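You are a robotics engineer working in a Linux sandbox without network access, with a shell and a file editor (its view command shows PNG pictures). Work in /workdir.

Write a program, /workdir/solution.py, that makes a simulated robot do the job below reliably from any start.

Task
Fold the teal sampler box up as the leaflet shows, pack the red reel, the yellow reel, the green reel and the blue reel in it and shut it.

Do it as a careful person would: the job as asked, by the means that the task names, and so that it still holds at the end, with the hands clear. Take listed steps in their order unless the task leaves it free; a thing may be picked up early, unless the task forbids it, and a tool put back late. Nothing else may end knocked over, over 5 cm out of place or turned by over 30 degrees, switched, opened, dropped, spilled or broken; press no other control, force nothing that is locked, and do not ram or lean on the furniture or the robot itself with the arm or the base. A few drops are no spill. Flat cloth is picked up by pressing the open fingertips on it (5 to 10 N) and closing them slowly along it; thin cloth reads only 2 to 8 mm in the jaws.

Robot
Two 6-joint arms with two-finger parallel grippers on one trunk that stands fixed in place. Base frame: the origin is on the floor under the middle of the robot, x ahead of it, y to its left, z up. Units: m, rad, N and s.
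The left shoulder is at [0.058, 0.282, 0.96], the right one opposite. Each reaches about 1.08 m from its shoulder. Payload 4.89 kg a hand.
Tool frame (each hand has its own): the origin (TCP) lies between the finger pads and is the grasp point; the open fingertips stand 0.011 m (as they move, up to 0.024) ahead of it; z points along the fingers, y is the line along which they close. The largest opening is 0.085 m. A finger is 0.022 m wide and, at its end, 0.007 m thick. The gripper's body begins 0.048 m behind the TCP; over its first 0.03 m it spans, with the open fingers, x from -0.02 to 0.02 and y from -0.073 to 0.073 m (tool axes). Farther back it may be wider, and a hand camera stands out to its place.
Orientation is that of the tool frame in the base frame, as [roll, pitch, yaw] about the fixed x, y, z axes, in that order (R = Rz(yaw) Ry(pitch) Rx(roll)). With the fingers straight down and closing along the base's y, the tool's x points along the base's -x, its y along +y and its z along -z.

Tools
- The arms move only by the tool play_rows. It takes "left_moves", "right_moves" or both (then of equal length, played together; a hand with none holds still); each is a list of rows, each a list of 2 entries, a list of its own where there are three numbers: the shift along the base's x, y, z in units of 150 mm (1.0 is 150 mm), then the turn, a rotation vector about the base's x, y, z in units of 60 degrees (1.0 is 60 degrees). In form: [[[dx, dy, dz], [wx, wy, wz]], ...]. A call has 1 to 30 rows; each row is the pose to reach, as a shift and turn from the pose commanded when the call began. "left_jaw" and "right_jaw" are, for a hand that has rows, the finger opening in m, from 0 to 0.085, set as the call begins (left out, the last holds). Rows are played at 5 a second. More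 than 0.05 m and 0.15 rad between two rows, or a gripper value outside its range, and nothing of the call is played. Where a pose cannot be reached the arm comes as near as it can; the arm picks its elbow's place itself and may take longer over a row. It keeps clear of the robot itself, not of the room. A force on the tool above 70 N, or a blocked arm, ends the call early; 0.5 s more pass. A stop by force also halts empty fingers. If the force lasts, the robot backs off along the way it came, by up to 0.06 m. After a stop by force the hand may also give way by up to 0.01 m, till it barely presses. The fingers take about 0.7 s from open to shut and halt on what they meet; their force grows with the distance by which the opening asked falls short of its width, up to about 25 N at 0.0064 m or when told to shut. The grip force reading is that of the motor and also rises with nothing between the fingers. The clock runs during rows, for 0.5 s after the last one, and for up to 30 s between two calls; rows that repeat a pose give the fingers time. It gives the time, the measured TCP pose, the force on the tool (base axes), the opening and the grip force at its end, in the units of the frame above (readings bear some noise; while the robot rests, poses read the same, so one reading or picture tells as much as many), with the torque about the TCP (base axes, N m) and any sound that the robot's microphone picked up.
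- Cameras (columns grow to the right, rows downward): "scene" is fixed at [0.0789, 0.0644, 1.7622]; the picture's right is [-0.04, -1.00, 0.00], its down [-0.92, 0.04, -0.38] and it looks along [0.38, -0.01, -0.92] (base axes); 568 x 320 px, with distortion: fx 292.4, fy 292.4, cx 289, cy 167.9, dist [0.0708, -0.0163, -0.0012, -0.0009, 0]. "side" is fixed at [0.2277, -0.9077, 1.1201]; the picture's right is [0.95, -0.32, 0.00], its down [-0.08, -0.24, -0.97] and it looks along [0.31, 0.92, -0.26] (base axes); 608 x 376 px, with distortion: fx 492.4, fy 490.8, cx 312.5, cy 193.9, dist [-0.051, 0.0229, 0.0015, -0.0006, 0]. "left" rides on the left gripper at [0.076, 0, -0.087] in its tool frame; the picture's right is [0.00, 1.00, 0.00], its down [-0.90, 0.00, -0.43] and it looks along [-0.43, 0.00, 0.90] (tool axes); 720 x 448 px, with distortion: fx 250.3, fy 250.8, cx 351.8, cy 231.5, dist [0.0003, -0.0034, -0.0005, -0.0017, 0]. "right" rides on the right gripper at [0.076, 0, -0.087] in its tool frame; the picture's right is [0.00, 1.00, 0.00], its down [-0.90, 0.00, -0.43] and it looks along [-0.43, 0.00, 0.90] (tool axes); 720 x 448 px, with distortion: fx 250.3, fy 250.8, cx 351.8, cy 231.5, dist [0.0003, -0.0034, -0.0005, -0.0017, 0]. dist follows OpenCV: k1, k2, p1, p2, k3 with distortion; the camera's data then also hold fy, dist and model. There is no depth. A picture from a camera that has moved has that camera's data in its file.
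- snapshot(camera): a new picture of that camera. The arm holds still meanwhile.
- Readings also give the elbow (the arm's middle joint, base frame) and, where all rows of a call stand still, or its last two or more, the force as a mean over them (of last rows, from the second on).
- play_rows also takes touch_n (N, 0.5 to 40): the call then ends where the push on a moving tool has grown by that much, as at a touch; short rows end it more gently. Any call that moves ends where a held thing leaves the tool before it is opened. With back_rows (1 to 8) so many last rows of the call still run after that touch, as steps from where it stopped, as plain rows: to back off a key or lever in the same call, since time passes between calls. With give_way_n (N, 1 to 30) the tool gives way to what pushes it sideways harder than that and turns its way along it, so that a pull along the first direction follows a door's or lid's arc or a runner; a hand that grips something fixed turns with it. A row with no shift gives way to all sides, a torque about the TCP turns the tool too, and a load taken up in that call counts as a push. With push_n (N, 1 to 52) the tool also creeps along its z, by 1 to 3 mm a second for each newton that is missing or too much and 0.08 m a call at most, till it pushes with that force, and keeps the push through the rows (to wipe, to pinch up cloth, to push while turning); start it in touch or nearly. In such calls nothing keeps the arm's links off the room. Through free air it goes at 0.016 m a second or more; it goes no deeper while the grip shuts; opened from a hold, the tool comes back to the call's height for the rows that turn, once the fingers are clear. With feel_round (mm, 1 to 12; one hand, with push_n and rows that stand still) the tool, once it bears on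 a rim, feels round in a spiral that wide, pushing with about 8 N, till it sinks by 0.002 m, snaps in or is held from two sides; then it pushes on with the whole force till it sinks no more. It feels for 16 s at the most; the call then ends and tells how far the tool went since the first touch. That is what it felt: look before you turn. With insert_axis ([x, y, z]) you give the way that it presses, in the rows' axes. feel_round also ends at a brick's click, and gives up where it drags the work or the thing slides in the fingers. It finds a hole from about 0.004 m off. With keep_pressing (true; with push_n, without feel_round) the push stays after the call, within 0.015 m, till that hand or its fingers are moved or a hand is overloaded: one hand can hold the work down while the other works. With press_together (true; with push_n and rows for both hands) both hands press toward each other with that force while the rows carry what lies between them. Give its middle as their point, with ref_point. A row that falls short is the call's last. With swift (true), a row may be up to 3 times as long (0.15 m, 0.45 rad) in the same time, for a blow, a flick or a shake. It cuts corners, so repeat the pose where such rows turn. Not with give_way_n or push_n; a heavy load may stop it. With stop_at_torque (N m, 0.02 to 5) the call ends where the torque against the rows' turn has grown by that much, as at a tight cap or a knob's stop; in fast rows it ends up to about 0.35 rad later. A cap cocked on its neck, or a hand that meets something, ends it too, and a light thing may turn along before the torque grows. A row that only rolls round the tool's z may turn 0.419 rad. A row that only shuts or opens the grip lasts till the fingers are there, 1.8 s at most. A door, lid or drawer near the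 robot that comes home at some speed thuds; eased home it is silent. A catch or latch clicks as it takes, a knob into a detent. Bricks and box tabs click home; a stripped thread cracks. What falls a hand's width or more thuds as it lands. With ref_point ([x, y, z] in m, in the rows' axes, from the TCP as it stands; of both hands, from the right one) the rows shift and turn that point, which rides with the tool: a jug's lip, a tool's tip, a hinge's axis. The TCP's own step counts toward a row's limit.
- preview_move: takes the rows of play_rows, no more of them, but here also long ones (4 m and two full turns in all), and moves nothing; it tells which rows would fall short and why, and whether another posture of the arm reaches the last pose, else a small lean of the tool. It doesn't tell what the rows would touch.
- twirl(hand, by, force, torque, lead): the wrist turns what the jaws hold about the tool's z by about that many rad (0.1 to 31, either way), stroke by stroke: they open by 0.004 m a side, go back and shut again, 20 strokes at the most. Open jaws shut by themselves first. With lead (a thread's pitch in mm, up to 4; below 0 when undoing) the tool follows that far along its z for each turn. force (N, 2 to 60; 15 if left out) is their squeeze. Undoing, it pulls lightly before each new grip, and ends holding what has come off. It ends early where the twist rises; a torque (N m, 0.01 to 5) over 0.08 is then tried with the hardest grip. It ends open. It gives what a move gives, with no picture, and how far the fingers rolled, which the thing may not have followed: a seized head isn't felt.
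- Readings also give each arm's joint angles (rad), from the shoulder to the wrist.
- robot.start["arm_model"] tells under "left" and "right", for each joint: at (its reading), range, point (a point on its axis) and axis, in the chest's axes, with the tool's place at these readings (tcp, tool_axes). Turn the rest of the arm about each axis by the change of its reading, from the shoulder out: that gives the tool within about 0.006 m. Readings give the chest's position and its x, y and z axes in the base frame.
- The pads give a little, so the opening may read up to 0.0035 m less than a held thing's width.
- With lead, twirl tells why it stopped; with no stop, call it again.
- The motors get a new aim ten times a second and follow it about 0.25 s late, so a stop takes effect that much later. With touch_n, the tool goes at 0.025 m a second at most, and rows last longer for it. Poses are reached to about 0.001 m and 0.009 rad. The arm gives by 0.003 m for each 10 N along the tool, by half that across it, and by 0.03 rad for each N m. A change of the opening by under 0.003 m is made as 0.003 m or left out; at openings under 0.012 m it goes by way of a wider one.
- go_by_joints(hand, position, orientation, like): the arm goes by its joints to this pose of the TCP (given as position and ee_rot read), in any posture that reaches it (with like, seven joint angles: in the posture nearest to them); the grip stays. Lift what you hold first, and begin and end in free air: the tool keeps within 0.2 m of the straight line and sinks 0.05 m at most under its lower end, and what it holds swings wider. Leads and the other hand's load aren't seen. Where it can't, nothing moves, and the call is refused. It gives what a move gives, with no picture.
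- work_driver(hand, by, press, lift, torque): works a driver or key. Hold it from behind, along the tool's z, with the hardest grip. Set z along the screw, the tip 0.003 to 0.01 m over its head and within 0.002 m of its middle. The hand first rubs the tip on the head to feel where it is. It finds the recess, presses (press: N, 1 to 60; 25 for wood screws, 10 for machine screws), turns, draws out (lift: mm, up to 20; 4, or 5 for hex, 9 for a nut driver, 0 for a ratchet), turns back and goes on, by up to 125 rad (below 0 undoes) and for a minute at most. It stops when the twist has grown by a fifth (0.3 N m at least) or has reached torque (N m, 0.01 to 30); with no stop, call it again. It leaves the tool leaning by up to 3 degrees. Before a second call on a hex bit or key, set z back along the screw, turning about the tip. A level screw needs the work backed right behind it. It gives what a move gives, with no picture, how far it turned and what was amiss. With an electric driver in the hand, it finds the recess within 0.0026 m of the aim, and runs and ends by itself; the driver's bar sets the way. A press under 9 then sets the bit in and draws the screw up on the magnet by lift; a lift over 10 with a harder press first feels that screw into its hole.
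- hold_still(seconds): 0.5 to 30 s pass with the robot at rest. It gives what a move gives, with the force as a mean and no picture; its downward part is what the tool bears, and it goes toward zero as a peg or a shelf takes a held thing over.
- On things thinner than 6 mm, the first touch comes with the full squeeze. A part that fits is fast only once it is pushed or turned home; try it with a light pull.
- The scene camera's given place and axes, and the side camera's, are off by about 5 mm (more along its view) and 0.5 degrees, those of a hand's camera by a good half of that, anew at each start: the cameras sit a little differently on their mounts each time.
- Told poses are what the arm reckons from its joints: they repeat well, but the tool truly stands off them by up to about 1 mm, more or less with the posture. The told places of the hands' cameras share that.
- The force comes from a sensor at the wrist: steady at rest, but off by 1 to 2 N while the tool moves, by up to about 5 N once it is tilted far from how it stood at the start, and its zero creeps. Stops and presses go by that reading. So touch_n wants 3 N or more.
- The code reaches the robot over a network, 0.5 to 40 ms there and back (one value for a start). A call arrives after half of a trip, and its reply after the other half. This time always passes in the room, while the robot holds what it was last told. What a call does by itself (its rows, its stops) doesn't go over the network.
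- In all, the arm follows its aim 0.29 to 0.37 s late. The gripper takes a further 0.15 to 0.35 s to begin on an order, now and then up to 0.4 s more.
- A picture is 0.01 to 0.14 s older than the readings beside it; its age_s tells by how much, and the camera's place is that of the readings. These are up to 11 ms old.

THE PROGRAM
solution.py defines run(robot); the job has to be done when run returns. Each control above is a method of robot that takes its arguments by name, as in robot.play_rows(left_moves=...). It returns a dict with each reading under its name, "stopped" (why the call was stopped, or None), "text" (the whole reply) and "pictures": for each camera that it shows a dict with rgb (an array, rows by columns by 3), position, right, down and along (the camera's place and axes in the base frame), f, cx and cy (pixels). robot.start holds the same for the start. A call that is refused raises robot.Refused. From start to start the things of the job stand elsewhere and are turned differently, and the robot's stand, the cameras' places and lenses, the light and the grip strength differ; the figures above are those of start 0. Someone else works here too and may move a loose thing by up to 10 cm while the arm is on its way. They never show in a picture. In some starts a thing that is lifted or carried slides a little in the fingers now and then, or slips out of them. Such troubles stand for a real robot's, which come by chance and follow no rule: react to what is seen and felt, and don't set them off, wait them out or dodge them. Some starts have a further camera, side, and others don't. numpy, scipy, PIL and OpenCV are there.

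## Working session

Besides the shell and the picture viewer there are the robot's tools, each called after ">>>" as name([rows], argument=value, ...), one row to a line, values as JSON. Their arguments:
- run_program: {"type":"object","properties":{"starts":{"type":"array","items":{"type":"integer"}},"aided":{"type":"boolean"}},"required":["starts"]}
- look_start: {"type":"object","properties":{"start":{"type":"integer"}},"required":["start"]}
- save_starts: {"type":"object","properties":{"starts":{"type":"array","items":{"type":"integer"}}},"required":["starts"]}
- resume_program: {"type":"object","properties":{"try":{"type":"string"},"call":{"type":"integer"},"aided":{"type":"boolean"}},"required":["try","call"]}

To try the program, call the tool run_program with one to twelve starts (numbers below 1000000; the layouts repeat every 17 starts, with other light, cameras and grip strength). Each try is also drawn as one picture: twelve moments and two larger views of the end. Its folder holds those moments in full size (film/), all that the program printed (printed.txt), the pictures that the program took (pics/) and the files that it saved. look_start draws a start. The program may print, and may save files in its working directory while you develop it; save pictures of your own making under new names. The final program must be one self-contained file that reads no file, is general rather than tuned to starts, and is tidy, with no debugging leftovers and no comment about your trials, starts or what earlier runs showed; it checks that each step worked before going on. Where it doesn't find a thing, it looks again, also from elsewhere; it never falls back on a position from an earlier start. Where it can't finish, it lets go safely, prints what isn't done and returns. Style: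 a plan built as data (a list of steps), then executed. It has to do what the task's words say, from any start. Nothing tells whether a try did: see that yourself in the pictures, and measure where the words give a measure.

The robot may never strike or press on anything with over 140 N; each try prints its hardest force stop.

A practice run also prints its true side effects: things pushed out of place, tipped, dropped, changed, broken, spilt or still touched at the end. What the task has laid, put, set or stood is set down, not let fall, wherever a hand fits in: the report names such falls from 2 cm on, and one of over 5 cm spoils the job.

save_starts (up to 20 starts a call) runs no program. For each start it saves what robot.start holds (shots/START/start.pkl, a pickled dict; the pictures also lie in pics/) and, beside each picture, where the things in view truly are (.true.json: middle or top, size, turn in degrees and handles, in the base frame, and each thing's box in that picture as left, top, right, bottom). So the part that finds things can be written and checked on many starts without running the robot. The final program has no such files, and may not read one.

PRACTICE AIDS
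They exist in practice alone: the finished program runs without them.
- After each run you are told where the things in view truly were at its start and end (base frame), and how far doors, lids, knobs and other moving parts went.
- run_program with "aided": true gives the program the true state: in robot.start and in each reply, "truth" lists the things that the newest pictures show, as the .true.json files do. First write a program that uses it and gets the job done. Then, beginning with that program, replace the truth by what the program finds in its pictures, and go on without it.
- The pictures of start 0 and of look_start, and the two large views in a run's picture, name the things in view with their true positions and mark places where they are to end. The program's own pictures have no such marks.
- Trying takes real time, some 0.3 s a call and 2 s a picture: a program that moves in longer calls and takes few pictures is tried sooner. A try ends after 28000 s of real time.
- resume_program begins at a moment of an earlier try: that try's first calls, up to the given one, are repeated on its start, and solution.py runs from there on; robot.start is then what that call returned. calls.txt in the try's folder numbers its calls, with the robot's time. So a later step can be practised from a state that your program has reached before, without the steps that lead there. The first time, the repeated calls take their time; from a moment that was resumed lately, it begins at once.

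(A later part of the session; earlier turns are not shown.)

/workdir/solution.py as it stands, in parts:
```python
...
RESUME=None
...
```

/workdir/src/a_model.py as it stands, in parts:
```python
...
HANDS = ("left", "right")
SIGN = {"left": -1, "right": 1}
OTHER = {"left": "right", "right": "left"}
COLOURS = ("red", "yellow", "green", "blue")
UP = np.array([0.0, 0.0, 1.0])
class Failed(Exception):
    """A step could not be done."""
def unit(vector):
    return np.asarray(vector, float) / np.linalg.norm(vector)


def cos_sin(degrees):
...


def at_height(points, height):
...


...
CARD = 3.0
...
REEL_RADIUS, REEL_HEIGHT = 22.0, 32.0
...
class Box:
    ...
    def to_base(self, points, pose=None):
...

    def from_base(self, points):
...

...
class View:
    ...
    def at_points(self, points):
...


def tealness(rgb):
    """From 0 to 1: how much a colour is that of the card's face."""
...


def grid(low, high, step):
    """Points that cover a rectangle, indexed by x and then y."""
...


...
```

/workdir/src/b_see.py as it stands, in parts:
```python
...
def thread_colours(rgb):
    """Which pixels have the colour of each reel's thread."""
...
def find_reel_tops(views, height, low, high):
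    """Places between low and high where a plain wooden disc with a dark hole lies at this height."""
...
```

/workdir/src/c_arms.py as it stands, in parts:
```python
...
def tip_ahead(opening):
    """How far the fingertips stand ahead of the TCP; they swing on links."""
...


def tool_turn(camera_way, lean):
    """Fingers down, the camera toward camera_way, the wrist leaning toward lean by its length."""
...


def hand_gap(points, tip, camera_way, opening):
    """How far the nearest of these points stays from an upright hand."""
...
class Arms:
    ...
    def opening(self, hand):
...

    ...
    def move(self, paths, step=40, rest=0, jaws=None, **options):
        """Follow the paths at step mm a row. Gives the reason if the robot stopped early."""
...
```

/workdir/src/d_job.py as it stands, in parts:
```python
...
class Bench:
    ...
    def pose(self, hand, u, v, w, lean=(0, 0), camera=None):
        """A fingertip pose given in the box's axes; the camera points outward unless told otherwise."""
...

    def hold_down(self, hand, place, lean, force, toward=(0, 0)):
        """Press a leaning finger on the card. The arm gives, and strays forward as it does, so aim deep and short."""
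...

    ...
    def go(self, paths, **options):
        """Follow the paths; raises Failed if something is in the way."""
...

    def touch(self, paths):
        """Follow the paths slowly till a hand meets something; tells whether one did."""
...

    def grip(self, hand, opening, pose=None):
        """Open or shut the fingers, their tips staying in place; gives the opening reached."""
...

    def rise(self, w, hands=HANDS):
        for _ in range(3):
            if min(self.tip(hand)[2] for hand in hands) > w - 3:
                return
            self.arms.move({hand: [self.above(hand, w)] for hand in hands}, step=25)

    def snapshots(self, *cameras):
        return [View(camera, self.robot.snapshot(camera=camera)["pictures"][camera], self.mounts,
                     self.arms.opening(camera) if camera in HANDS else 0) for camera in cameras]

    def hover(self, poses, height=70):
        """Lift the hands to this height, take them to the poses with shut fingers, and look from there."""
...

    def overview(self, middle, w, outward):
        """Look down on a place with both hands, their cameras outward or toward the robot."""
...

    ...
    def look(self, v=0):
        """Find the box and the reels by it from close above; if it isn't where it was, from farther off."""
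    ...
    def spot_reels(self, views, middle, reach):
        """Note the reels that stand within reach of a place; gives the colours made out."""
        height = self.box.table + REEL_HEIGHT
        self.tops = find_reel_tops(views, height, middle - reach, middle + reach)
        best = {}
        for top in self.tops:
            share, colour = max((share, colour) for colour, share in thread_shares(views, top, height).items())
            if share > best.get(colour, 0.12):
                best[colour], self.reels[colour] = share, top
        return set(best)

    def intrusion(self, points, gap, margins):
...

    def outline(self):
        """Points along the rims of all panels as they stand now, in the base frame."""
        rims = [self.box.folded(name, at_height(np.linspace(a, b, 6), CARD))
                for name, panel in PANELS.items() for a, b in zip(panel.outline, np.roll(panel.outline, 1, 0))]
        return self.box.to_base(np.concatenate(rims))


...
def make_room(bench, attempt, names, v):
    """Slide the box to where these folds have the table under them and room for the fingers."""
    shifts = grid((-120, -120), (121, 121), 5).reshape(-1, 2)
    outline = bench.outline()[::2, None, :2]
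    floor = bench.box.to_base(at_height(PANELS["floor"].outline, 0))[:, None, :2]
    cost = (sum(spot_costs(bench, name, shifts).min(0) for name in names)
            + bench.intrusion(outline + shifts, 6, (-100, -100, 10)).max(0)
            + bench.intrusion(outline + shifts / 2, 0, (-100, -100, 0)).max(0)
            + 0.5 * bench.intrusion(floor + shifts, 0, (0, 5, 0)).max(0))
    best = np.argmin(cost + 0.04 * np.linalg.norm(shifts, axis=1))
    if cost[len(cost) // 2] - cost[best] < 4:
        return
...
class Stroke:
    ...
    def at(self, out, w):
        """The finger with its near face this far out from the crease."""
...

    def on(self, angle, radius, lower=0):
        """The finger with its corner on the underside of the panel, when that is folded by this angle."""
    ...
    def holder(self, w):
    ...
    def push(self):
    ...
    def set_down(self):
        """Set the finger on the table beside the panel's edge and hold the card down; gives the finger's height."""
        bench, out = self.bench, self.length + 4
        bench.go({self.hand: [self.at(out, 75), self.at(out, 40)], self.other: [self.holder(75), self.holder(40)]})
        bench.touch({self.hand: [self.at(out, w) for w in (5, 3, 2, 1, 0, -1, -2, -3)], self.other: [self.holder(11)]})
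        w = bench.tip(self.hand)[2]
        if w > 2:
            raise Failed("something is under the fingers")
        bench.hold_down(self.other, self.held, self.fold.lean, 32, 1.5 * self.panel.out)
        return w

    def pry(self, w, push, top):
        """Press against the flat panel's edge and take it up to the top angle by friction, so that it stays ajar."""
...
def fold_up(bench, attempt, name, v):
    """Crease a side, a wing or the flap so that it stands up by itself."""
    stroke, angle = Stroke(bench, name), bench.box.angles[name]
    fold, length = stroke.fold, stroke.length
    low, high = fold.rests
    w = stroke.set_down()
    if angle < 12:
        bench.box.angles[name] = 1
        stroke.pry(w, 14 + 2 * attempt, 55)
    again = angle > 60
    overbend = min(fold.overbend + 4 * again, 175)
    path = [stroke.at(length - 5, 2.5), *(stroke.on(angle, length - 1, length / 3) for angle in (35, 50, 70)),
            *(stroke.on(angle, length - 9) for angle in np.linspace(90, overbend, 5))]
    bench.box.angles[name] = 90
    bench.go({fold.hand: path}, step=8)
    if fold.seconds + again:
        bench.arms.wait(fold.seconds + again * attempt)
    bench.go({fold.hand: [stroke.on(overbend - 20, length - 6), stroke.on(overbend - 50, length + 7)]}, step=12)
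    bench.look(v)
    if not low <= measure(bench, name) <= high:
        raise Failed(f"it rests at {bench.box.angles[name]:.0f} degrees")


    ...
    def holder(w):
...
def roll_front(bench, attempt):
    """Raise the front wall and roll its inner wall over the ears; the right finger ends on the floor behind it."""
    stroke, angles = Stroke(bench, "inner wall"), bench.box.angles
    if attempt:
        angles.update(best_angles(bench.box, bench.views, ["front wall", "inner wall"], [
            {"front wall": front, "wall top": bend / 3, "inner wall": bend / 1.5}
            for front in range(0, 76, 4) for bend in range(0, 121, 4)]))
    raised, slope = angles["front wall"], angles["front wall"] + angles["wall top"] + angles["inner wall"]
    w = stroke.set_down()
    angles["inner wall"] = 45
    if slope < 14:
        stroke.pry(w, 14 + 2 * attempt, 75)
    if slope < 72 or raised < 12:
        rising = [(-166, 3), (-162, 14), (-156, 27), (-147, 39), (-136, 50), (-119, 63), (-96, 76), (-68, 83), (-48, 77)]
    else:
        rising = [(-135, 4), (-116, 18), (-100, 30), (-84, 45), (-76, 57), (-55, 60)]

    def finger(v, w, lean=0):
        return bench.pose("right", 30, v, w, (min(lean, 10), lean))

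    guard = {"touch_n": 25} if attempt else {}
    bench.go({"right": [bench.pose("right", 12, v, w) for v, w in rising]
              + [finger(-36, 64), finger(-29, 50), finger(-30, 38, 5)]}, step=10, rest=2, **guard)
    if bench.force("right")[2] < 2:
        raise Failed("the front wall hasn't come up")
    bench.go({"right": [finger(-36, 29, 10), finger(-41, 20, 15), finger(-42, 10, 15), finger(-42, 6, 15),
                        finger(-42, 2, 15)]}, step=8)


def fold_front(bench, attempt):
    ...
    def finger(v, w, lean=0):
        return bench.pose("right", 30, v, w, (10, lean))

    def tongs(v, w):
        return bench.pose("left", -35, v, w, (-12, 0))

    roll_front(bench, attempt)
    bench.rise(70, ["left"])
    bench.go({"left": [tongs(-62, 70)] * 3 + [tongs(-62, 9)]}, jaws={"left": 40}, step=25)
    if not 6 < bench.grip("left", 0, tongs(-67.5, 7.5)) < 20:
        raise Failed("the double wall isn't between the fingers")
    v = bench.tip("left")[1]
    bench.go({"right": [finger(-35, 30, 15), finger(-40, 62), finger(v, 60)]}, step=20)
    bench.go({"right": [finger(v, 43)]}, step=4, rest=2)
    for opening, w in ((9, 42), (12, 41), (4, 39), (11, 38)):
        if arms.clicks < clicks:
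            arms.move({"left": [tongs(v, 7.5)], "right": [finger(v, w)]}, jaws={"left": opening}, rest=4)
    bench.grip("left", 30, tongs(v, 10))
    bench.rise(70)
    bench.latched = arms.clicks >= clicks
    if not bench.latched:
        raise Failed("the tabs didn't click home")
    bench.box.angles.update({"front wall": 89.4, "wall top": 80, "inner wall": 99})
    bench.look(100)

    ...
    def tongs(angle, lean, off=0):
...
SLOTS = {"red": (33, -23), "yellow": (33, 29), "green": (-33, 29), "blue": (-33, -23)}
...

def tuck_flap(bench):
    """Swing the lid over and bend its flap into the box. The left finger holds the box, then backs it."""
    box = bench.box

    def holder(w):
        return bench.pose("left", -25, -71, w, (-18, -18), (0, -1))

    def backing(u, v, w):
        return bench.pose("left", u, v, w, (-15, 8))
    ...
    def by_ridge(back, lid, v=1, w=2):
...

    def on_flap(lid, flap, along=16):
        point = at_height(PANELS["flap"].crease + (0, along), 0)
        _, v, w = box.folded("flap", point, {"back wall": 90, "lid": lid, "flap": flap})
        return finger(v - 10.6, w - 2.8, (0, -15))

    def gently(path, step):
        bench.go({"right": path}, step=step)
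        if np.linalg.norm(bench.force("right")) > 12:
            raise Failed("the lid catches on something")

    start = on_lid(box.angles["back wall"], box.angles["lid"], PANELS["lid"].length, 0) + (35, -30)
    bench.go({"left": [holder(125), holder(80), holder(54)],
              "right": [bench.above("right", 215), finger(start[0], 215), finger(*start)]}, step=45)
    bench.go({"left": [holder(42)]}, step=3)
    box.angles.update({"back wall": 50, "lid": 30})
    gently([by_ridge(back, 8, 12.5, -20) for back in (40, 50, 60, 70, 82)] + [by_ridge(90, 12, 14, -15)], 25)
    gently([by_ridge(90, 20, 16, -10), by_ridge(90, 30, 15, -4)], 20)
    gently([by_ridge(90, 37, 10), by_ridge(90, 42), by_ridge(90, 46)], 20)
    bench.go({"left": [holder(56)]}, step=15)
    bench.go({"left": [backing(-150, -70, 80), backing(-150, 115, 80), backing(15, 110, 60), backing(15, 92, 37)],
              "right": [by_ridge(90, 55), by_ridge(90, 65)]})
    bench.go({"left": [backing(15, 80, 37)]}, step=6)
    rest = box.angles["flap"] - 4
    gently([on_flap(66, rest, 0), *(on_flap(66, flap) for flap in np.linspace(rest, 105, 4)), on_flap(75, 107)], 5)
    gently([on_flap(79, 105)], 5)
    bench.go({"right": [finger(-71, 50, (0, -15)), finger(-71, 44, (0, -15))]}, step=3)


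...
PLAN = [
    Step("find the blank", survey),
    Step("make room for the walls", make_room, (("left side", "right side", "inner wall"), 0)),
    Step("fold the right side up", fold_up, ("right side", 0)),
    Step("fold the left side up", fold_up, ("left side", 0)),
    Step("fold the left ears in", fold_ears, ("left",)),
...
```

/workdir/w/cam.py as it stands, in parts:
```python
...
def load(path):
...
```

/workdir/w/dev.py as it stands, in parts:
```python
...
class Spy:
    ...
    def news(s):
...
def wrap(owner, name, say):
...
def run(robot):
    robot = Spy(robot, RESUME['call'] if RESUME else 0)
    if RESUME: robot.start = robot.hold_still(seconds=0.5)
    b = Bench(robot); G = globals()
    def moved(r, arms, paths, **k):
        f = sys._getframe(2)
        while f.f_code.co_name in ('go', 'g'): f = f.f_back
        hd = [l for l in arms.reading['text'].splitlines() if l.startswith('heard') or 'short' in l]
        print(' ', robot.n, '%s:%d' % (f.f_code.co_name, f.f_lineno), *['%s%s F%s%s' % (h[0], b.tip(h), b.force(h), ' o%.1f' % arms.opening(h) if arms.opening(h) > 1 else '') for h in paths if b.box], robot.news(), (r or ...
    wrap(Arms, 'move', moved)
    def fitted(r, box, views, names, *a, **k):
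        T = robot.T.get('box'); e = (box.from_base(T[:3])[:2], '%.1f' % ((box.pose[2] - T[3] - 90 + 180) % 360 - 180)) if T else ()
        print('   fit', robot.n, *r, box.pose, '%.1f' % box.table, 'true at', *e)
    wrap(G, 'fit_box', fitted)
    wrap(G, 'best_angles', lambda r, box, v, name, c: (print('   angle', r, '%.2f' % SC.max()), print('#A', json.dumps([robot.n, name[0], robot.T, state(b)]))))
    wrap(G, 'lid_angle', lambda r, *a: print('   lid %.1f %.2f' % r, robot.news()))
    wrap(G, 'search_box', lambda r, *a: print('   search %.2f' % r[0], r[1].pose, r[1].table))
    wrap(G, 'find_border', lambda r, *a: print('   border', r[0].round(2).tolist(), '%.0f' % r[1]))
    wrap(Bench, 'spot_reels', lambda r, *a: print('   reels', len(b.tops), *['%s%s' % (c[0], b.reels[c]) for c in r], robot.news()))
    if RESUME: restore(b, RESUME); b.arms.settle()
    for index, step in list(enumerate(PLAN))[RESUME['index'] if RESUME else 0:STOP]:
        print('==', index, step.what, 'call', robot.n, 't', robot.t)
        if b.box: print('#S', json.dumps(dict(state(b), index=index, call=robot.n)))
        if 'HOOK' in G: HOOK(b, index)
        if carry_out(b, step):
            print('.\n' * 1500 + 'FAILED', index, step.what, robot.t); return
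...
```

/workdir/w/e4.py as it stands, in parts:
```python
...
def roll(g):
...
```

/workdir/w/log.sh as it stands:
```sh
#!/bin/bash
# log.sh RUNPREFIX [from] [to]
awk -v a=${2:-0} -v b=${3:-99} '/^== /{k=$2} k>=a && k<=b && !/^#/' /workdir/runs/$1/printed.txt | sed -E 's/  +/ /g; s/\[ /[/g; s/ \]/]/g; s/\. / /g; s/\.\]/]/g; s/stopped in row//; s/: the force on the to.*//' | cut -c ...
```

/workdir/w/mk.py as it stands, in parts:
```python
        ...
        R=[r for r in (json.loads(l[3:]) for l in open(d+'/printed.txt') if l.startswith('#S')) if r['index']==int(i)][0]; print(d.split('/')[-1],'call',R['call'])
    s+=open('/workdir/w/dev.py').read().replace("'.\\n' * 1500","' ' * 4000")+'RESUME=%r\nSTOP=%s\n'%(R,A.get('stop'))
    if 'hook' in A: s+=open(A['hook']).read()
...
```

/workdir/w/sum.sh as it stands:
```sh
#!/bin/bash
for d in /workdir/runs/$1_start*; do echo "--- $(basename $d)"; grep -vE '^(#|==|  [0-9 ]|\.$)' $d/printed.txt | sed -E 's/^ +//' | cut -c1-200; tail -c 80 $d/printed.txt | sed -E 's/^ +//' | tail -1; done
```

```bash
cd /workdir && python3 - <<'EOF'
p='src/d_job.py'; s=open(p).read()
def rep(a,b):
    global s
    assert s.count(a)==1,(s.count(a),a); s=s.replace(a,b)
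rep('''        bench.hold_down(self.other, self.held, self.fold.lean, 32, 1.5 * self.panel.out)
''','''        bench.hold_down(self.other, self.held, self.fold.lean, 40, 1.5 * self.panel.out)
''')
rep('''        for _ in range(3):
            bench.go({self.hand: [self.at(radius, w)]}, step=4, rest=2)
            missing = push - self.push()
            radius -= np.clip(missing / 3, -2, 3)
            if missing < 5:
                break
        bench.go({self.hand: [self.on(angle, radius, 0.3 - w) for angle in (0, 0, *range(5, top + 1, 5))]})
''','''        bench.go({self.hand: [self.at(self.length + 4, w - depth) for depth in (0.7, 1.4, 2)]})
        for _ in range(3):
            bench.go({self.hand: [self.at(radius, w - 2), self.at(radius, w - 2), self.at(radius, w - 0.8)]}, step=3, rest=1)
            missing = push - self.push()
            radius -= np.clip(missing / 3, -2, 3)
            if missing < 5:
                break
        bench.go({self.hand: [self.on(angle, radius, 0.8 - w) for angle in (0, 0, *range(5, top + 1, 5))]})
''')
rep("stroke.pry(w, 14 + 2 * attempt, 55)","stroke.pry(w, 17 + 2 * attempt, 55)")
rep("stroke.pry(w, 14 + 2 * attempt, 75)","stroke.pry(w, 16 + 2 * attempt, 75)")
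rep('''        rising = [(-166, 3), (-162, 14), (-156, 27), (-147, 39), (-136, 50), (-119, 63), (-96, 76), (-68, 83), (-48, 77)]
    else:
        rising = [(-135, 4), (-116, 18), (-100, 30), (-84, 45), (-76, 57), (-55, 60)]
''','''        rising = [(-166, 3), (-162, 14), (-156, 27), (-147, 39), (-136, 50), (-119, 63), (-96, 76), (-68, 83), (-48, 77)]
        over = [(-36, 64), (-29, 50), (-30, 38, 5)]
    else:
        rising = [(-140, 4), (-116, 16), (-100, 28), (-80, 42), (-76, 54)]
        over = [(-62, 55), (-48, 52), (-38, 46), (-32, 38, 5)]
''')
rep('''    bench.go({"right": [bench.pose("right", 12, v, w) for v, w in rising]
              + [finger(-36, 64), finger(-29, 50), finger(-30, 38, 5)]}, step=10, rest=2, **guard)
''','''    bench.go({"right": [bench.pose("right", 12, v, w) for v, w in rising] + [finger(*place) for place in over]},
             step=10, rest=2, **guard)
''')
rep('''    bench.go({"right": [finger(-36, 29, 10), finger(-41, 20, 15), finger(-42, 10, 15), finger(-42, 6, 15),
                        finger(-42, 2, 15)]}, step=8)
''','''    bench.go({"right": [finger(-36, 29, 10), finger(-41, 20, 15), *(finger(-43, w, 15) for w in (10, 6, 2, -1)),
                        finger(-42, -4, 15)]}, step=8)
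''')
rep('''    bench.go({"left": [tongs(-62, 70)] * 3 + [tongs(-62, 9)]}, jaws={"left": 40}, step=25)
    if not 6 < bench.grip("left", 0, tongs(-67.5, 7.5)) < 20:
        raise Failed("the double wall isn't between the fingers")
''','''    bench.go({"left": [tongs(-62, 70)] * 3 + [tongs(-62, 12), tongs(-62, 7)]}, jaws={"left": 42}, step=25)
    for w in (6, 5, 4):
        if bench.grip("left", 0, tongs(-67.5, w)) < 14:
            break
        bench.grip("left", 30, tongs(-64, w))
    if not 6 < arms.opening("left") < 14:
        bench.grip("left", 50)
        bench.rise(90, ["left"])
        raise Failed("the double wall isn't between the fingers")
''')
rep("((9, 42), (12, 41), (4, 39), (11, 38))","((9, 42), (13, 40), (4, 38), (12, 37), (4, 36), (13, 34))")
rep('''arms.move({"left": [tongs(v, 7.5)], "right"''','''arms.move({"left": [tongs(v, 6)], "right"''')
open(p,'w').write(s)
EOF
cat > w/h2.py <<'EOF'
RESUME['call'] = 79
def roll_front(bench, attempt):
    def finger(v, w, lean=0):
        return bench.pose("right", 30, v, w, (min(lean, 10), lean))
    bench.box.pose = np.array([525.5, -168.7, 160]); bench.box.angles["inner wall"] = 45
    bench.arms.zero = dict.fromkeys(HANDS, 0)
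    tip, turn = bench.pose("left", -42, 23.5, 6 - 32 / 2.6, (-20, 0)); bench.arms.aim["left"] = (tip - (2.5, 0, 0) - turn.apply(UP * tip_ahead(0)), turn)
    tip, turn = finger(-30, 38, 5); bench.arms.aim["right"] = (tip - turn.apply(UP * tip_ahead(0)), turn)
    bench.go({"right": [finger(-36, 29, 10), finger(-41, 20, 15), *(finger(-43, w, 15) for w in (10, 6, 2, -1)), finger(-42, -4, 15)]}, step=8)
PLAN[6] = PLAN[6]._replace(tries=1)
EOF
python3 w/mk.py from=034_start7:6 hook=w/h2.py; sed -n 76,82p runs/034_start7/calls.txt | cut -c1-150; python3 - <<'EOF'
import pickle,glob
s=pickle.load(open(sorted(glob.glob('/workdir/shots/*/start.pkl'))[0],'rb'))
for h in ('left','right'):
    m=s['arm_model'][h]; J=m['joints'] if isinstance(m,dict) and 'joints' in m else m
    print(h,[(j['at'],j['range']) for j in J] if isinstance(J,list) else J.keys())
EOF
```

```text
034_start7 call 60
1239 lines
76 154.5 s play_rows
77 158.6 s play_rows
78 160.5 s play_rows
79 170.2 s play_rows
80 172.5 s play_rows
81 174.0 s play_rows
82 176.5 s play_rows
left dict_keys(['at', 'range', 'point', 'axis', 'slides', 'tcp', 'tool_axes'])
right dict_keys(['at', 'range', 'point', 'axis', 'slides', 'tcp', 'tool_axes'])
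```

>>> resume_program(try="034_start7", call=79, aided=true)

```text
start 7: the program ran to its end; ended at 439 s after 138 calls; force stops 0; side effects: none; picture: runs/035_start7/film.png
truly, at the start (base frame, m): teal sampler box middle [0.526, -0.167, 0.746], turned 70.0 degrees; red reel middle [0.286, 0.053, 0.761], turned -97.0 degrees; teal sampler box inside top [0.524, -0.167, 0.748], turned 70.0 degrees; yellow reel middle [0.355, 0.057, 0.761], turned -86.0 degrees; green reel middle [0.456, 0.023, 0.761], turned -82.0 degrees; blue reel middle [0.546, 0.002, 0.761], turned 173.0 degrees; corner post middle [0.57, 0.185, 0.768], turned -90.0 degrees; corner post middle [0.57, 0.235, 0.768], turned -90.0 degrees; corner post middle [0.57, 0.285, 0.768], turned -90.0 degrees; side rail middle [0.62, 0.26, 0.753], turned -90.0 degrees; side rail middle [0.668, 0.26, 0.753], turned -90.0 degrees; end board middle [0.515, 0.11, 0.765], turned 0.0 degrees; corner post middle [0.57, 0.335, 0.768], turned -90.0 degrees; teal sampler box left front ear middle [0.581, -0.298, 0.746], turned to -0.0 degrees (shut 90.0, open 0.0); show tray leaflet middle [0.804, 0.375, 0.884], turned -90.0 degrees; teal sampler box wall top middle [0.639, -0.208, 0.746], turned to -0.0 degrees (shut 90.0, open 0.0)
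truly, at the end (base frame, m): teal sampler box middle [0.526, -0.166, 0.746], turned 70.0 degrees; red reel middle [0.538, -0.206, 0.764], turned -134.0 degrees; teal sampler box inside top [0.525, -0.166, 0.748], turned 70.0 degrees; yellow reel middle [0.489, -0.189, 0.764], turned 157.0 degrees; green reel middle [0.509, -0.126, 0.764], turned -131.0 degrees; blue reel middle [0.56, -0.135, 0.764], turned 4.0 degrees; teal sampler box right lid wing middle [0.548, -0.094, 0.775], turned to 95.3 degrees (shut 90.0, open 0.0); teal sampler box wall top middle [0.591, -0.19, 0.792], turned to 84.4 degrees (shut 90.0, open 0.0); teal sampler box right side middle [0.554, -0.09, 0.769], turned to 89.7 degrees (shut 90.0, open 0.0); teal sampler box left front ear middle [0.572, -0.24, 0.769], turned to 89.6 degrees (shut 90.0, open 0.0); teal sampler box left lid wing middle [0.496, -0.236, 0.775], turned to 94.8 degrees (shut 90.0, open 0.0); teal sampler box left side middle [0.498, -0.243, 0.769], turned to 89.7 degrees (shut 90.0, open 0.0); teal sampler box lid flap middle [0.583, -0.187, 0.773], turned to 86.7 degrees (shut 90.0, open 0.0); teal sampler box lid middle [0.519, -0.164, 0.791], turned to 92.8 degrees (shut 90.0, open 0.0); teal sampler box inner wall middle [0.587, -0.189, 0.77], turned to 94.7 degrees (shut 90.0, open 0.0); teal sampler box front wall middle [0.594, -0.191, 0.769], turned to 89.4 degrees (shut 90.0, open 0.0)
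truly, parts that move: teal sampler box left front ear turns from 90 (shut) to 0 (open) degrees: -0 at the start, -47.9 to 156.5 on the way, 89.6 at the end; teal sampler box wall top turns from 90 (shut) to 0 (open) degrees: -0 at the start, -0 to 97.1 on the way, 84.4 at the end; teal sampler box right back ear turns from 90 (shut) to 0 (open) degrees: 0 at the start, -50.3 to 163.8 on the way, 89.4 at the end; teal sampler box left side turns from 90 (shut) to 0 (open) degrees: 0 at the start, 0 to 151.5 on the way, 89.7 at the end; teal sampler box left back ear turns from 90 (shut) to 0 (open) degrees: 0 at the start, -47.9 to 165.3 on the way, 89.5 at the end; teal sampler box right side turns from 90 (shut) to 0 (open) degrees: 0 at the start, 0 to 152.2 on the way, 89.7 at the end; teal sampler box right lid wing turns from 90 (shut) to 0 (open) degrees: 0 at the start, 0 to 171.3 on the way, 95.3 at the end; teal sampler box back wall turns from 90 (shut) to 0 (open) degrees: -0 at the start, -0.7 to 90.5 on the way, 88.4 at the end
                                                                                                                                                                                                                                                                                                                                                                                                                                                                                                                                                                                                                                                                                                                                                                                                                                                                                                                                                                                                                                                                                                                                                                                                                                                                                                                                                                                             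                                                                                                                                                                                                                                                                                                                                                                                                                                                                                                                                                                                                                                                                                                                                                                                                                                                                                                                                                                                                                                                                                                                                                                                            DONE 439.1
```

```bash
cd /workdir; bash w/sum.sh 035; W=200 bash w/log.sh 035_start7 6 6; W=150 bash w/log.sh 035_start7 7 10 | grep -E 'pry|==|angle|fit|hold_d'
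```

```text
--- 035_start7
pack the yellow reel: the reel isn't in the fingers
DONE 439.1
== 6 fold the front wall up and lock it call 80 t 171.2
 81 roll_front:1238 r[30.3 -40.5 5] F[1.5 5.8 21.9] B=(546,2,761,0) G=(456,23,761,0) R=(286,53,761,0) Y=(355,57,761,0) box=(525,-168,746,69,0) fw=88.6 iw=61.1 lbe=85.9 lfe=89.5 ls=90.0 rbe=84.9 rfe=89
 82 rise:565 l[-41.5 25.3 69.5] F[-0.5 -0 -0.1] 
 83 fold_front:894 l[-35.4 -61.4 7] F[-0.5 -0 1.1] o42.5 
 84 grip:558 l[-34.5 -67.8 8.4] F[0.9 0.4 3.6] o19.0 box=(529,-167,746,68,0) fw=89.6 iw=89.8 wt=77.2 
 85 grip:558 l[-35.3 -63.3 6.3] F[0 -2 1.4] o30.3 box=(527,-168,746,69,0) fw=88.0 iw=80.0 wt=79.4 
 86 grip:558 l[-35 -69 5.9] F[-0.3 -3 1] o9.5 fw=90.0 iw=108.7 wt=71.5 
 87 fold_front:904 r[30.3 -68.3 59.9] F[0.2 -0.3 0.6] box=(525,-168,747,70,0) 
 88 fold_front:905 r[30.1 -69.2 50.2] F[1.1 3 18.2] iw=107.2 wt=73.0 
 89 fold_front:908 l[-35 -67.9 5.4] F[-0.6 1.3 -0.1] o9.5 r[30.1 -69.5 49.6] F[1.5 1.6 18.7] iw=96.3 wt=84.2 heard: click, click
 90 grip:558 l[-35 -68.3 10] F[0 0.2 0] o30.3 iw=94.8 
 91 rise:565 l[-35.2 -68.3 69.7] F[0.1 -0 0.2] o30.3 r[30 -69.2 69.7] F[0.4 -0.1 0.5] 
 92 hover:573 l[-84.9 99.9 124.8] F[-0.2 0.2 0.1] r[85.3 100.3 124.3] F[0.2 0.4 0.4] 
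 fit 94 129 160 [523.8 -168.3 159.6] 744.9 true at [-0.7 -1] 0.6
 reels 4 r[285.9 50.9] y[354.4 55.8] 
== 7 make room for the lid call 94 t 194.1
== 8 crease the right wing call 94 t 194.1
 97 hold_down:533 l[-24.2 186.8 5.2] F[-7.9 3.2 35.2] 
 98 pry:773 r[128.2 196.1 0.2] F[0.3 1.3 5.7] 
 99 pry:775 r[124.1 196.2 0.2] F[16.5 -1.8 6.5] 
 100 pry:780 r[110.6 196 27.3] F[14.3 0.3 11.4] llw=51.9 
 101 pry:782 r[127.7 195 2] F[-0.6 -0.5 0.5] llw=24.7 
 fit 107 113 147 [523.5 -168.4 159.5] 744.9 true at [-0.5 -0.4] 0.5
 angle {'right wing': 94} 0.52
== 9 crease the left wing call 107 t 222.3
 110 hold_down:533 r[25 186.9 5.2] F[5.8 0.3 40.5] 
 111 pry:773 l[-128.5 196.3 0.2] F[-1.2 0.4 5] 
 112 pry:775 l[-125.5 196.5 0.5] F[-23.3 3.1 4.9] 
 113 pry:780 l[-110.7 195.9 28.9] F[-10.2 -0.5 5] rlw=54.8 
 114 pry:782 l[-127.1 196.4 2.6] F[-0.8 -0.3 0.1] rlw=24.5 
 fit 120 89 136 [522.9 -168.5 159.6] 744.9 true at [-0.9 -0.9] 0.6
 angle {'left wing': 96} 0.54
== 10 crease the flap call 120 t 248.1
 123 hold_down:533 l[-4.7 145.6 6] F[-4.1 0.4 40.1] 
 124 pry:773 r[8.1 295.7 0.2] F[-0.1 -0.5 5.3] 
 125 pry:775 r[8.4 290.4 0] F[1.7 13.9 5] 
 126 pry:780 r[8.5 278.4 25.7] F[1.5 14.8 9.5] lf=46.0 
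 127 pry:782 r[8.4 295.8 2.9] F[-1.4 3.3 1.8] lf=15.4 
 fit 132 38 78 [523.1 -167.1 159.8] 744.9 true at [0.5 -1.1] -0.2
 angle {'flap': 68} 0.71
```

```bash
cd /workdir && W=170 bash w/log.sh 035_start7 11 17 | grep -v 'reels 4'
```

```text
== 11 fold the back wall up call 132 t 271.2
 133 raise_back:938 l[-15.2 9.8 12] F[0.6 1.2 1.7] r[76 196.6 15.1] F[-0.4 -0.3 0.3] o50.0 
 134 hold_down:533 l[-15.1 10.9 6.3] F[-3 4.7 25.9] 
 135 grip:558 r[76.1 197.2 15.5] F[-1.1 0.8 -0.2] o2.7 llw=94.6 
 136 raise_back:944 r[76.6 55 122.8] F[-1.4 0 10.1] o3.1 bw=82.2 l=11.2 rbe=89.0 
 137 raise_back:945 r[76.6 119.8 113.9] F[-1.4 -5.2 -3.3] o3.1 bw=50.3 l=13.4 rbe=86.7 
 138 grip:558 r[76 120.7 114.9] F[-2.1 -2 0.4] o40.1 bw=30.9 rbe=85.0 
 139 raise_back:949 r[76.1 75.1 161.2] F[-2.4 -1.8 -0.5] o40.1 
 140 hover:573 l[-85 -30 125] F[0.4 -0.1 0.1] r[85.2 -30.1 125.1] F[-0.8 0.2 0.1] 
 fit 142 70 38 [524 -168.7 160.1] 744.9 true at [-1 -0.7] 0.1
== 12 pack the red reel call 142 t 290.5
 143 pack_reel:1007 l[-125.4 298.5 72] F[-0.4 0.6 0.2] o58.5 r[189.9 -29.9 125.1] F[-0.2 -0.4 0.1] l=5.1 
 reels 3 r[285.8 52.4] 
 145 pack_reel:1015 l[-126.9 299.4 40.3] F[-0.2 0.7 0.8] o58.5 
 146 touch:554 l[-126.8 299.7 12] F[-0.1 0.1 0.6] o58.5 
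 147 grip:558 l[-126.8 299.7 12] F[-0.4 1 0.7] o43.5 
 148 pack_reel:1020 l[-150.4 20.5 71.3] F[0.3 0.5 -0.9] o43.2 R=(556,-20,821,1) 
 149 pack_reel:1028 l[33.1 -22.3 71.9] F[-0.5 0.6 -0.3] o43.2 R=(534,-207,822,1) 
 150 touch:554 l[32.8 -22.8 14.5] F[-0.2 0.4 0.8] o43.2 R=(535,-207,764,1)  19 (left hand)
 151 grip:558 l[32.9 -22.8 14.3] F[-0.2 0.1 0.8] o54.1 
 152 rise:565 l[33.1 -23.1 81.9] F[0.4 -0 -0.9] o54.1 
== 13 pack the yellow reel call 153 t 312.4
 154 pack_reel:1007 l[-153.4 236.1 71.6] F[0.3 0.7 -0] o58.1 r[189.8 -29.9 125] F[0.2 0 -0.2] 
 reels 3 y[355.1 56.8] 
 156 pack_reel:1015 l[-154.2 235.8 40.2] F[0.3 0.3 0.5] o58.1 
 157 touch:554 l[-154.3 235.5 11.9] F[-0.3 -0.2 0.5] o58.1 
 158 grip:558 l[-153.9 235.4 11.9] F[0.4 0.5 -0.2] o43.2 
 159 pack_reel:1020 l[-154.5 145.3 71.8] F[0.1 -0.2 0.4] o29.9 Y=(367,34,761,0)  7 (left hand): the held thing left 
pack the yellow reel: the reel isn't in the fingers
 160 hover:573 l[-85.4 -30 124.7] F[-0.1 0.3 0.1] r[85 -29.5 124.6] F[0 0.2 -0.1] 
 fit 162 37 37 [524.3 -168.5 159.8] 744.9 true at [-0.7 -0.5] -0.2
 reels 5 g[455.4 20.9] 
 163 pack_reel:1007 l[-152.8 236.1 71.7] F[-0.1 0.2 0.3] o58.5 r[189.9 -29.8 125] F[-0.2 -0.2 0.3] 
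 reels 3 y[367.2 33.4] 
 165 pack_reel:1015 l[-135.7 217.2 39.8] F[-0.2 0.5 0.1] o58.5 
 166 touch:554 l[-135.8 216.9 12.3] F[0.5 -0.1 -0.1] o58.5 
 167 grip:558 l[-135.6 216.8 11.9] F[0 -0 -0.2] o43.5 Y=(368,34,763,0) 
 168 pack_reel:1020 l[-153.1 20.2 71.7] F[0.4 0.1 -0.7] o43.5 Y=(558,-17,823,0) 
 169 pack_reel:1028 l[33.5 28.7 71.8] F[-0.4 0.4 -0.3] o43.5 Y=(487,-190,823,0) 
 170 touch:554 l[33.3 28.2 13.2] F[0 -0 0.7] o43.5 Y=(487,-190,764,0)  19 (left hand)
 171 grip:558 l[33.1 28.4 12.9] F[0.2 0.2 0.3] o54.1 
 172 rise:565 l[32.9 28.7 81.5] F[-0.6 0.3 -0.3] o54.1 
== 14 pack the green reel call 173 t 351.6
 174 pack_reel:1007 l[-154.2 131 71.4] F[0.1 0.5 -0.1] o58.1 r[189.9 -29.7 125] F[0.1 0.1 0] 
 reels 2 g[455.3 22.5] 
 176 pack_reel:1015 l[-155.7 131.8 39.8] F[0.1 -0.3 -0] o58.1 
 177 touch:554 l[-155.3 131.2 12.2] F[0.1 -0.1 0.2] o58.1 
 178 grip:558 l[-155.4 131.4 11.6] F[0.1 -0 0.1] o43.5 
 179 pack_reel:1020 l[-154.4 21 71.6] F[0.4 0.4 0.2] o43.2 G=(557,-17,808,1) 
 180 pack_reel:1028 l[-32.9 29.8 71.2] F[-0.4 0.1 -0.8] o43.2 G=(507,-127,807,0) 
 181 touch:554 l[-32.7 29.1 27.8] F[-0.2 0.1 1.4] o43.2 G=(507,-127,764,1)  12 (left hand)
 182 grip:558 l[-33 29.3 27.7] F[-0 -0 0.8] o54.4 
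 183 rise:565 l[-33.8 29.8 82.4] F[-0.2 -0.1 -0.8] o54.4 
== 15 pack the blue reel call 184 t 369.3
 185 pack_reel:1007 l[-167.7 38.9 72.4] F[0 -0.4 0.1] o58.5 r[189.9 -29.8 125] F[-0.1 0.2 0.4] 
 reels 2 b[546.3 1.7] 
 187 pack_reel:1015 l[-167.6 38.7 40.1] F[0.3 -0.1 0.8] o58.5 
 188 touch:554 l[-167.7 38.6 12.4] F[-0.2 -0.2 0.4] o58.5 
 189 grip:558 l[-167.5 38.5 12.1] F[-0.1 -0.3 0] o43.5 
 190 pack_reel:1020 l[-167.7 20.3 71.9] F[-0.3 -0 -0.3] o43.5 B=(564,-4,822,0) 
 191 pack_reel:1028 l[-41.2 -20.1 72.3] F[-0.1 0.5 0.1] o43.5 B=(557,-136,822,0) left hand out of reach, approached as far as the arm can: row 22 (row 22: joint 6 at its 
 192 touch:554 l[-41.2 -20.1 13.7] F[0.1 0.1 1] o43.5 B=(557,-136,764,0)  19 (left hand)
 193 grip:558 l[-40.8 -20 13.4] F[0.5 -0.1 0.6] o54.1 R=(536,-205,764,0) box=(526,-166,746,70,0) 
 194 rise:565 l[-41.3 -19.5 82.2] F[0.2 0.2 0.4] o54.4 
== 16 check the reels call 195 t 392.6
 196 hover:573 l[-85 -29.8 124.9] F[-0.1 0.4 -0] r[85.2 -29.7 125.4] F[0.4 0 -0.1] 
 fit 198 66 38 [525.4 -166.9 159.9] 744.9 true at [-1.1 -0.3] -0.1
 reels 3 y[487.7 -186.5] g[506.8 -128.4] 
== 17 shut the lid call 198 t 396.6
 199 tuck_flap:1073 l[-25 -70.8 53.9] F[1.1 -0.7 2.9] r[15.2 247.9 81.3] F[-0.2 0.3 0.3] 
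 200 tuck_flap:1075 l[-24.8 -71.4 48.2] F[0.1 1.3 15.6] G=(509,-126,765,1) Y=(489,-189,765,1) 
 201 gently:1068 r[15.4 57.9 161.9] F[0 0.5 0.3] B=(559,-135,765,1) box=(526,-166,748,70,1) l=13.7 
 202 gently:1068 r[15.3 20.2 158] F[-0.1 1.2 0.2] B=(559,-135,767,3) G=(510,-126,770,3) R=(537,-206,767,3) Y=(490,-189,770,3) box=(526,-166,750,70,3) l=26.6 
 203 gently:1068 r[14.8 -23 141.6] F[-0.3 0.4 1.4] B=(558,-135,764,0) G=(509,-126,765,0) R=(536,-206,764,0) Y=(489,-189,765,0) box=(526,-166,747,70,0) l=45.0 
 204 tuck_flap:1080 l[-24.5 -70.8 55.8] F[0.9 -1.1 2.1] 
 205 tuck_flap:1081 l[15.6 92.6 36.9] F[-0.2 0.4 0.3] r[15.3 -48.1 104.9] F[-0.2 0.3 1.4] bw=90.5 l=64.3 lbe=90.0 rbe=90.0 
 206 tuck_flap:1083 l[15.1 81.4 37.2] F[-0.3 2.2 1.6] B=(561,-136,764,0) R=(538,-206,764,0) box=(528,-167,746,70,0) 
 207 gently:1068 r[15.3 -71.5 63.9] F[-0.9 -7.5 2] G=(511,-127,764,0) R=(540,-207,764,0) Y=(491,-190,764,0) bw=88.1 l=79.6 lf=103.8 
 208 gently:1068 r[15.5 -72.8 54.4] F[-0.9 -7.6 1.2] l=83.6 
 209 tuck_flap:1087 r[15.7 -73.5 48.2] F[-0.4 -4.7 9.2] l=86.1 
 210 shut_lid:1096 l[-45.1 -9.5 85.4] F[-0.3 0.3 0.3] l=87.6 lf=93.9 
 211 shut_lid:1097 l[-45 -9.4 62.5] F[-0.2 -0.1 0.6] 
 212 shut_lid:1099 r[40.2 -99.9 89.5] F[-0.9 -0.8 0.2] G=(509,-126,764,0) R=(538,-206,764,0) Y=(489,-189,764,0) box=(526,-166,746,70,0) lf=90.5 
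 213 shut_lid:1100 l[-45.1 -10 53.2] F[0.2 -0.7 2.1] l=92.8 lf=86.7 
 214 shut_lid:1101 l[-45.3 -9.4 74.6] F[-0.1 0.2 -0.1] 
 215 hover:573 l[-124.8 -7.2 169.9] F[0.3 0.2 0.5] r[90.6 -86.5 170.4] F[-0.6 0.2 -0] 
 lid 91.5 0.95 
 DONE 439.1
```

```bash
cd /workdir
python3 - <<'EOF'
def edit(p):
    global s
    s=open(p).read()
def rep(a,b):
    global s
    assert s.count(a)==1,(s.count(a),a); s=s.replace(a,b)
p='src/b_see.py'; edit(p)
s+='''

def thread_cover(views, colour, middles, axes):
    """For each pose of a reel: how well, up to 1, its thread matches a patch of this colour in the views."""
    def circles(normals):
        level = unit(np.cross(normals, (0.6, 0.8, 0.1)))[:, None]
        c, s = cos_sin(np.arange(0, 360, 24)[:, None])
        return c * level + s * np.cross(normals[:, None], level)

    outward = np.tile(circles(axes), (1, 5, 1))
    points = middles[:, None] + (REEL_RADIUS - 1.5) * outward + np.repeat(np.arange(-12, 13, 6), 15)[:, None] * axes[:, None]
    cover = 0
    for view in views:
        toward = unit(view.place - middles)
        area = np.maximum(np.sum(outward * toward[:, None], -1), 0) * np.pi
        colours = view.at_points(points)
        unhidden = (colours.max(-1) > 0) & (tealness(colours) < 0.5)
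        around = thread_colours(view.at_points(middles[:, None] + 34 * circles(toward)))[colour]
        cover += np.mean(area * np.where(thread_colours(colours)[colour], 1, -0.4 * unhidden), 1) - 2 * around.mean(1)
    return cover / len(views)


def fit_reel(views, colour, table, low, high):
    """The best pose between low and high for a reel that may lie in any way: (cover, middle, axis)."""
    cells = np.concatenate([at_height(grid(low, high, 8), table + w) for w in (14, 28, 50)])
    seeds = cells[np.any([thread_colours(view.at_points(cells))[colour] for view in views], 0)]
    if not len(seeds):
        return 0, None, None
    chance = np.random.default_rng(0)
    middles, axes = seeds, 0 * seeds
    for spread, count in ((10, 12000), (7, 3000), (5, 1500), (3, 1000), (2, 600), (1, 600)):
        picks = chance.integers(len(middles), size=count)
        middles = middles[picks] + chance.normal(0, spread, (count, 3))
        middles[:, 2] = np.maximum(middles[:, 2], table + REEL_HEIGHT / 2)
        axes = unit(axes[picks] + chance.normal(0, spread / 20, (count, 3)))
        cover = thread_cover(views, colour, middles, axes)
        best = np.argsort(-cover)[:count // 50]
        middles, axes = middles[best], axes[best]
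    return cover.max(), middles[0], axes[0] * np.copysign(1, axes[0, 2])
'''
open(p,'w').write(s)
p='src/a_model.py'; edit(p)
rep("np.linalg.norm(vector)","np.linalg.norm(vector, axis=-1, keepdims=True)")
open(p,'w').write(s)

p='src/d_job.py'; edit(p)
rep('''        """Note the reels that stand within reach of a place; gives the colours made out."""''','''        """Note the reels that stand within reach of a place."""''')
rep('''                best[colour], self.reels[colour] = share, top
        return set(best)
''','''                best[colour], self.reels[colour] = share, top
''')
a=s.index('SLOTS = '); b=s.index('def tuck_flap')
s=s[:a]+'''SLOTS = {"red": (33, -23), "yellow": (33, 32), "green": (-33, -23), "blue": (-33, 32)}
CARRY_HEIGHT, REEL_JAW, GRIP_DEPTH = 80, 58, 7


def obstacles(bench, colour):
    """Points on what a hand has to keep off while it handles this reel."""
    table = bench.box.table
    rim = REEL_RADIUS * np.stack(cos_sin(np.arange(0, 360, 20)), -1)
    others = {**bench.reels, **{name: bench.box.to_base((*place, 0))[:2] for name, place in bench.packed.items()}}
    points = [at_height(place + rim, table + REEL_HEIGHT + CARD) for name, place in others.items() if name != colour]
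    way, distance = bench.borders[-1]
    line = np.arange(-500, 500, 15)[:, None] * way[::-1] * (1, -1)
    points += [at_height(line + way * (distance + 0.4 * w), table + w) for w in range(0, 200, 25)]
    return np.concatenate(points + [bench.outline(16)])


def roomiest_way(points, tips, headings, enough):
    """Of these headings of the hand's camera, the first that keeps the hand enough off the points at all the tips."""
    ways = [np.array([*cos_sin(heading), 0]) for heading in headings]
    gaps = [min(hand_gap(points, tip, way, REEL_JAW) for tip in tips) for way in ways]
    return ways[np.argmax(np.minimum(gaps, enough))]


def seek_reel(bench, colour):
    """Look for a reel from several sides, where it was last and around the box; gives its middle and its axis."""
    box = bench.box.pose[:2]
    near = bench.reels.get(colour, box + (0, 150))
    for place in (0.7 * near + 0.3 * box, box + (0, 200), box + (-100, 0), box + (120, 0)):
        place[0] = np.clip(place[0], 330, bench.borders[-1][1] - 50)
        views = bench.overview(place - (30, 0), 160, True) + bench.overview(place + (40, 0), 160, False)
        cover, middle, axis = fit_reel(views, colour, bench.box.table, place - 220, place + 220)
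        if cover > 0.15:
            bench.spot_reels(views, place, 300)
            bench.reels[colour] = middle[:2]
            return middle, axis
    raise Failed("the reel isn't to be seen")


def top_near(views, middle, reach):
    """The middle of the standing reel that the views show within reach of this one; None if there is none."""
    tops = find_reel_tops(views, middle[2] + REEL_HEIGHT / 2, middle[:2] - 50, middle[:2] + 50)
    return next((at_height(top, middle[2]) for top in tops if np.linalg.norm(top - middle[:2]) < reach), None)


def take_reel(bench, attempt, colour):
    """Grip a reel and lift it to beside the box. Gives the hand, and the lean at which it will stand the reel up."""
    box, arms = bench.box, bench.arms
    if attempt or colour not in bench.reels:
        middle, axis = seek_reel(bench, colour)
    else:
        middle, axis = at_height(bench.reels[colour], box.table + REEL_HEIGHT / 2), UP
    u, v, w = box.from_base(middle)
    hand = "left" if u < 90 else "right"
    side, other, height = SIGN[hand], OTHER[hand], max(CARRY_HEIGHT, w + 35)
    above = box.to_base((u, v, height))
    gate = box.to_base((side * max(abs(u), 150), 20, height)) if v > 20 and abs(u) > 90 else above

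    standing = axis[2] > 0.94
    if standing:
        headings = -side * np.roll([135, 45, 155, 115, 65, 180, 90], -attempt)
    else:
        bearing = -side * np.degrees(np.arctan2(axis[1], axis[0]))
        headings = -side * ((bearing + np.array([0, 90]) - 50) % 180 + 50)
    way = roomiest_way(obstacles(bench, colour), [middle - UP * GRIP_DEPTH, *np.linspace(gate, above, 5)], headings,
                       10 if standing else 0)
    tilt = 0 if standing or abs(unit(axis[:2]) @ way[:2]) < 0.7 else np.degrees(np.arctan2(axis @ way, axis[2]))
    tilt += 180 * (tilt < -75)
    lean = np.clip(tilt, -30, 15)
    turn = tool_turn(way, lean * way)
    start = bench.above(hand, height + 12)[0]
    bench.go({hand: [(np.append(gate[:2], start[2]), turn), (above, turn)],
              other: [bench.pose(other, -side * 230, -30, max(125, bench.tip(other)[2]))]}, jaws={hand: REEL_JAW}, rest=2)
    if standing:
        middle = top_near(bench.snapshots(hand), middle, 20)
        if middle is None:
            raise Failed("the reel has been moved")

    tip = middle + turn.apply(UP * (GRIP_DEPTH if standing else 12))
    bench.go({hand: [(tip + UP * (31 if standing else 45), turn)]})
    held = not bench.touch({hand: [(tip, turn)]}) or arms.pose(hand)[0][2] < middle[2]
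    held = held and 27 < bench.grip(hand, 20) < 52
    if not held:
        bench.grip(hand, REEL_JAW)
    lost = arms.move({hand: [bench.above(hand, height), (gate, turn)]}, step=25)
    if not held or lost or arms.opening(hand) < 27:
        raise Failed("the reel slipped out of the fingers" if held else "the reel isn't in the fingers")
    return hand, np.clip(lean - tilt, -42, 15)


def pack_reel(bench, attempt, colour):
    """Take a reel from above and stand it in its quarter of the box, or as near to that as there is room."""
    box, arms = bench.box, bench.arms
    bench.packed.pop(colour, None)
    hand, lean = take_reel(bench, attempt, colour)
    spots = grid((-37, -27), (38, 39), 1).reshape(-1, 2)
    crowding = sum(np.maximum(50 - np.linalg.norm(spots - place, axis=1), 0) for place in bench.packed.values())
    slot = box.to_base(at_height(spots[np.argmin(np.linalg.norm(spots - SLOTS[colour], axis=1) + 9 * crowding)],
                                 CARD + REEL_HEIGHT / 2))
    toward_robot = box.pose[2] + 180 * (box.facing > 0)
    way = roomiest_way(obstacles(bench, colour), [slot - UP * GRIP_DEPTH], toward_robot + np.array([0, -12, 12, -24, 24]), 5)
    tip, turn = slot - UP * GRIP_DEPTH, tool_turn(way, lean * way)
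    bench.reels[colour] = (arms.pose(hand)[0] + slot)[:2] / 2
    if arms.move({hand: [(np.append(tip[:2], arms.pose(hand)[0][2]), turn)]}, step=25) or arms.opening(hand) < 27:
        raise Failed("the reel slipped out of the fingers")
    bench.touch({hand: [(tip + UP * w, turn) for w in (6, 4, 2, 1, 0, -1, -2, -3, -4)]})
    bench.grip(hand, REEL_JAW - 4)
    bench.reels[colour] = slot[:2]
    bench.rise(CARRY_HEIGHT, [hand])
    middle = top_near(bench.snapshots(hand), slot, 10)
    if middle is None:
        raise Failed("the reel doesn't stand in its place")
    bench.packed[colour] = box.from_base(middle)[:2]


def check_reels(bench, attempt):
    """Make sure that all four reels still stand in the box, clear of where the wings and the flap go."""
    if not attempt:
        bench.look(-30)
    views = bench.hover({hand: bench.pose(hand, 75 * side, 0, 125, camera=(0, -bench.box.facing))
                         for hand, side in SIGN.items()})
    for colour in COLOURS:
        place = bench.box.to_base((*bench.packed.get(colour, SLOTS[colour]), CARD + REEL_HEIGHT / 2))
        middle = top_near(views, place, 15)
        if middle is None or np.any(np.abs(bench.box.from_base(middle)[:2] - (0, 7)) > (48, 41)):
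            pack_reel(bench, attempt + 1, colour)
            raise Failed(f"the {colour} reel had to be set again")


# ------------------------------------------------------------------ shutting

'''+s[b:]
rep('''    def outline(self):''','''    def outline(self, count):''')
rep("np.linspace(a, b, 6), CARD","np.linspace(a, b, count), CARD")
rep("bench.outline()[::2, None, :2]","bench.outline(6)[::2, None, :2]")
rep('''[holder(42)]}, step=3)''','''[holder(39)]}, step=3)''')
rep('''bench.pose("left", -25, -71, w,''','''bench.pose("left", -25, -70, w,''')
rep("def on_flap(lid, flap, along=16)","def on_flap(lid, flap, along=19)")
rep("by_ridge(90, 55), by_ridge(90, 65)]","by_ridge(90, 55), by_ridge(90, 62)]")
rep("backing(15, 80, 37)","backing(15, 82, 37)")
rep('''    gently([on_flap(66, rest, 0), *(on_flap(66, flap) for flap in np.linspace(rest, 105, 4)), on_flap(75, 107)], 5)
    gently([on_flap(79, 105)], 5)
''','''    gently([on_flap(63, rest, 0), *(on_flap(63, flap) for flap in np.linspace(rest, 110, 4)), on_flap(73, 110)], 5)
    gently([on_flap(77.5, 106)], 5)
''')
open(p,'w').write(s)
p='w/dev.py'; edit(p)
rep("*['%s%s' % (c[0], b.reels[c]) for c in r], robot.news()))","''.join(c[0] for c in b.reels), robot.news()))\n    wrap(G, 'fit_reel', lambda r, v, c, *a: print('   seek', c, '%.2f' % r[0], r[1], None if r[2] is None else r[2].round(2).tolist(), robot.T.get(c[0].upper())))\n    wrap(G, 'top_near', lambda r, v, m, *a: print('   top', m, r))")
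open(p,'w').write(s)
EOF
cat > w/h3.py <<'EOF'
DROPS = {"red": (-88, 0), "yellow": (-75, 10), "green": (8, -23), "blue": (-30, -64)}
_take = take_reel
def take_reel(bench, attempt, colour):
    r = _take(bench, attempt, colour)
    if colour in DROPS:
        place = bench.box.to_base((*DROPS.pop(colour), CARRY_HEIGHT))
        bench.go({r[0]: [(place, bench.arms.pose(r[0])[1])]})
        bench.grip(r[0], 60)
        bench.reels[colour] = place[:2]
        raise Failed("dropped on purpose")
    return r
EOF
python3 w/mk.py from=031_start0:12 hook=w/h3.py
```

```text
031_start0 call 148
1322 lines
```

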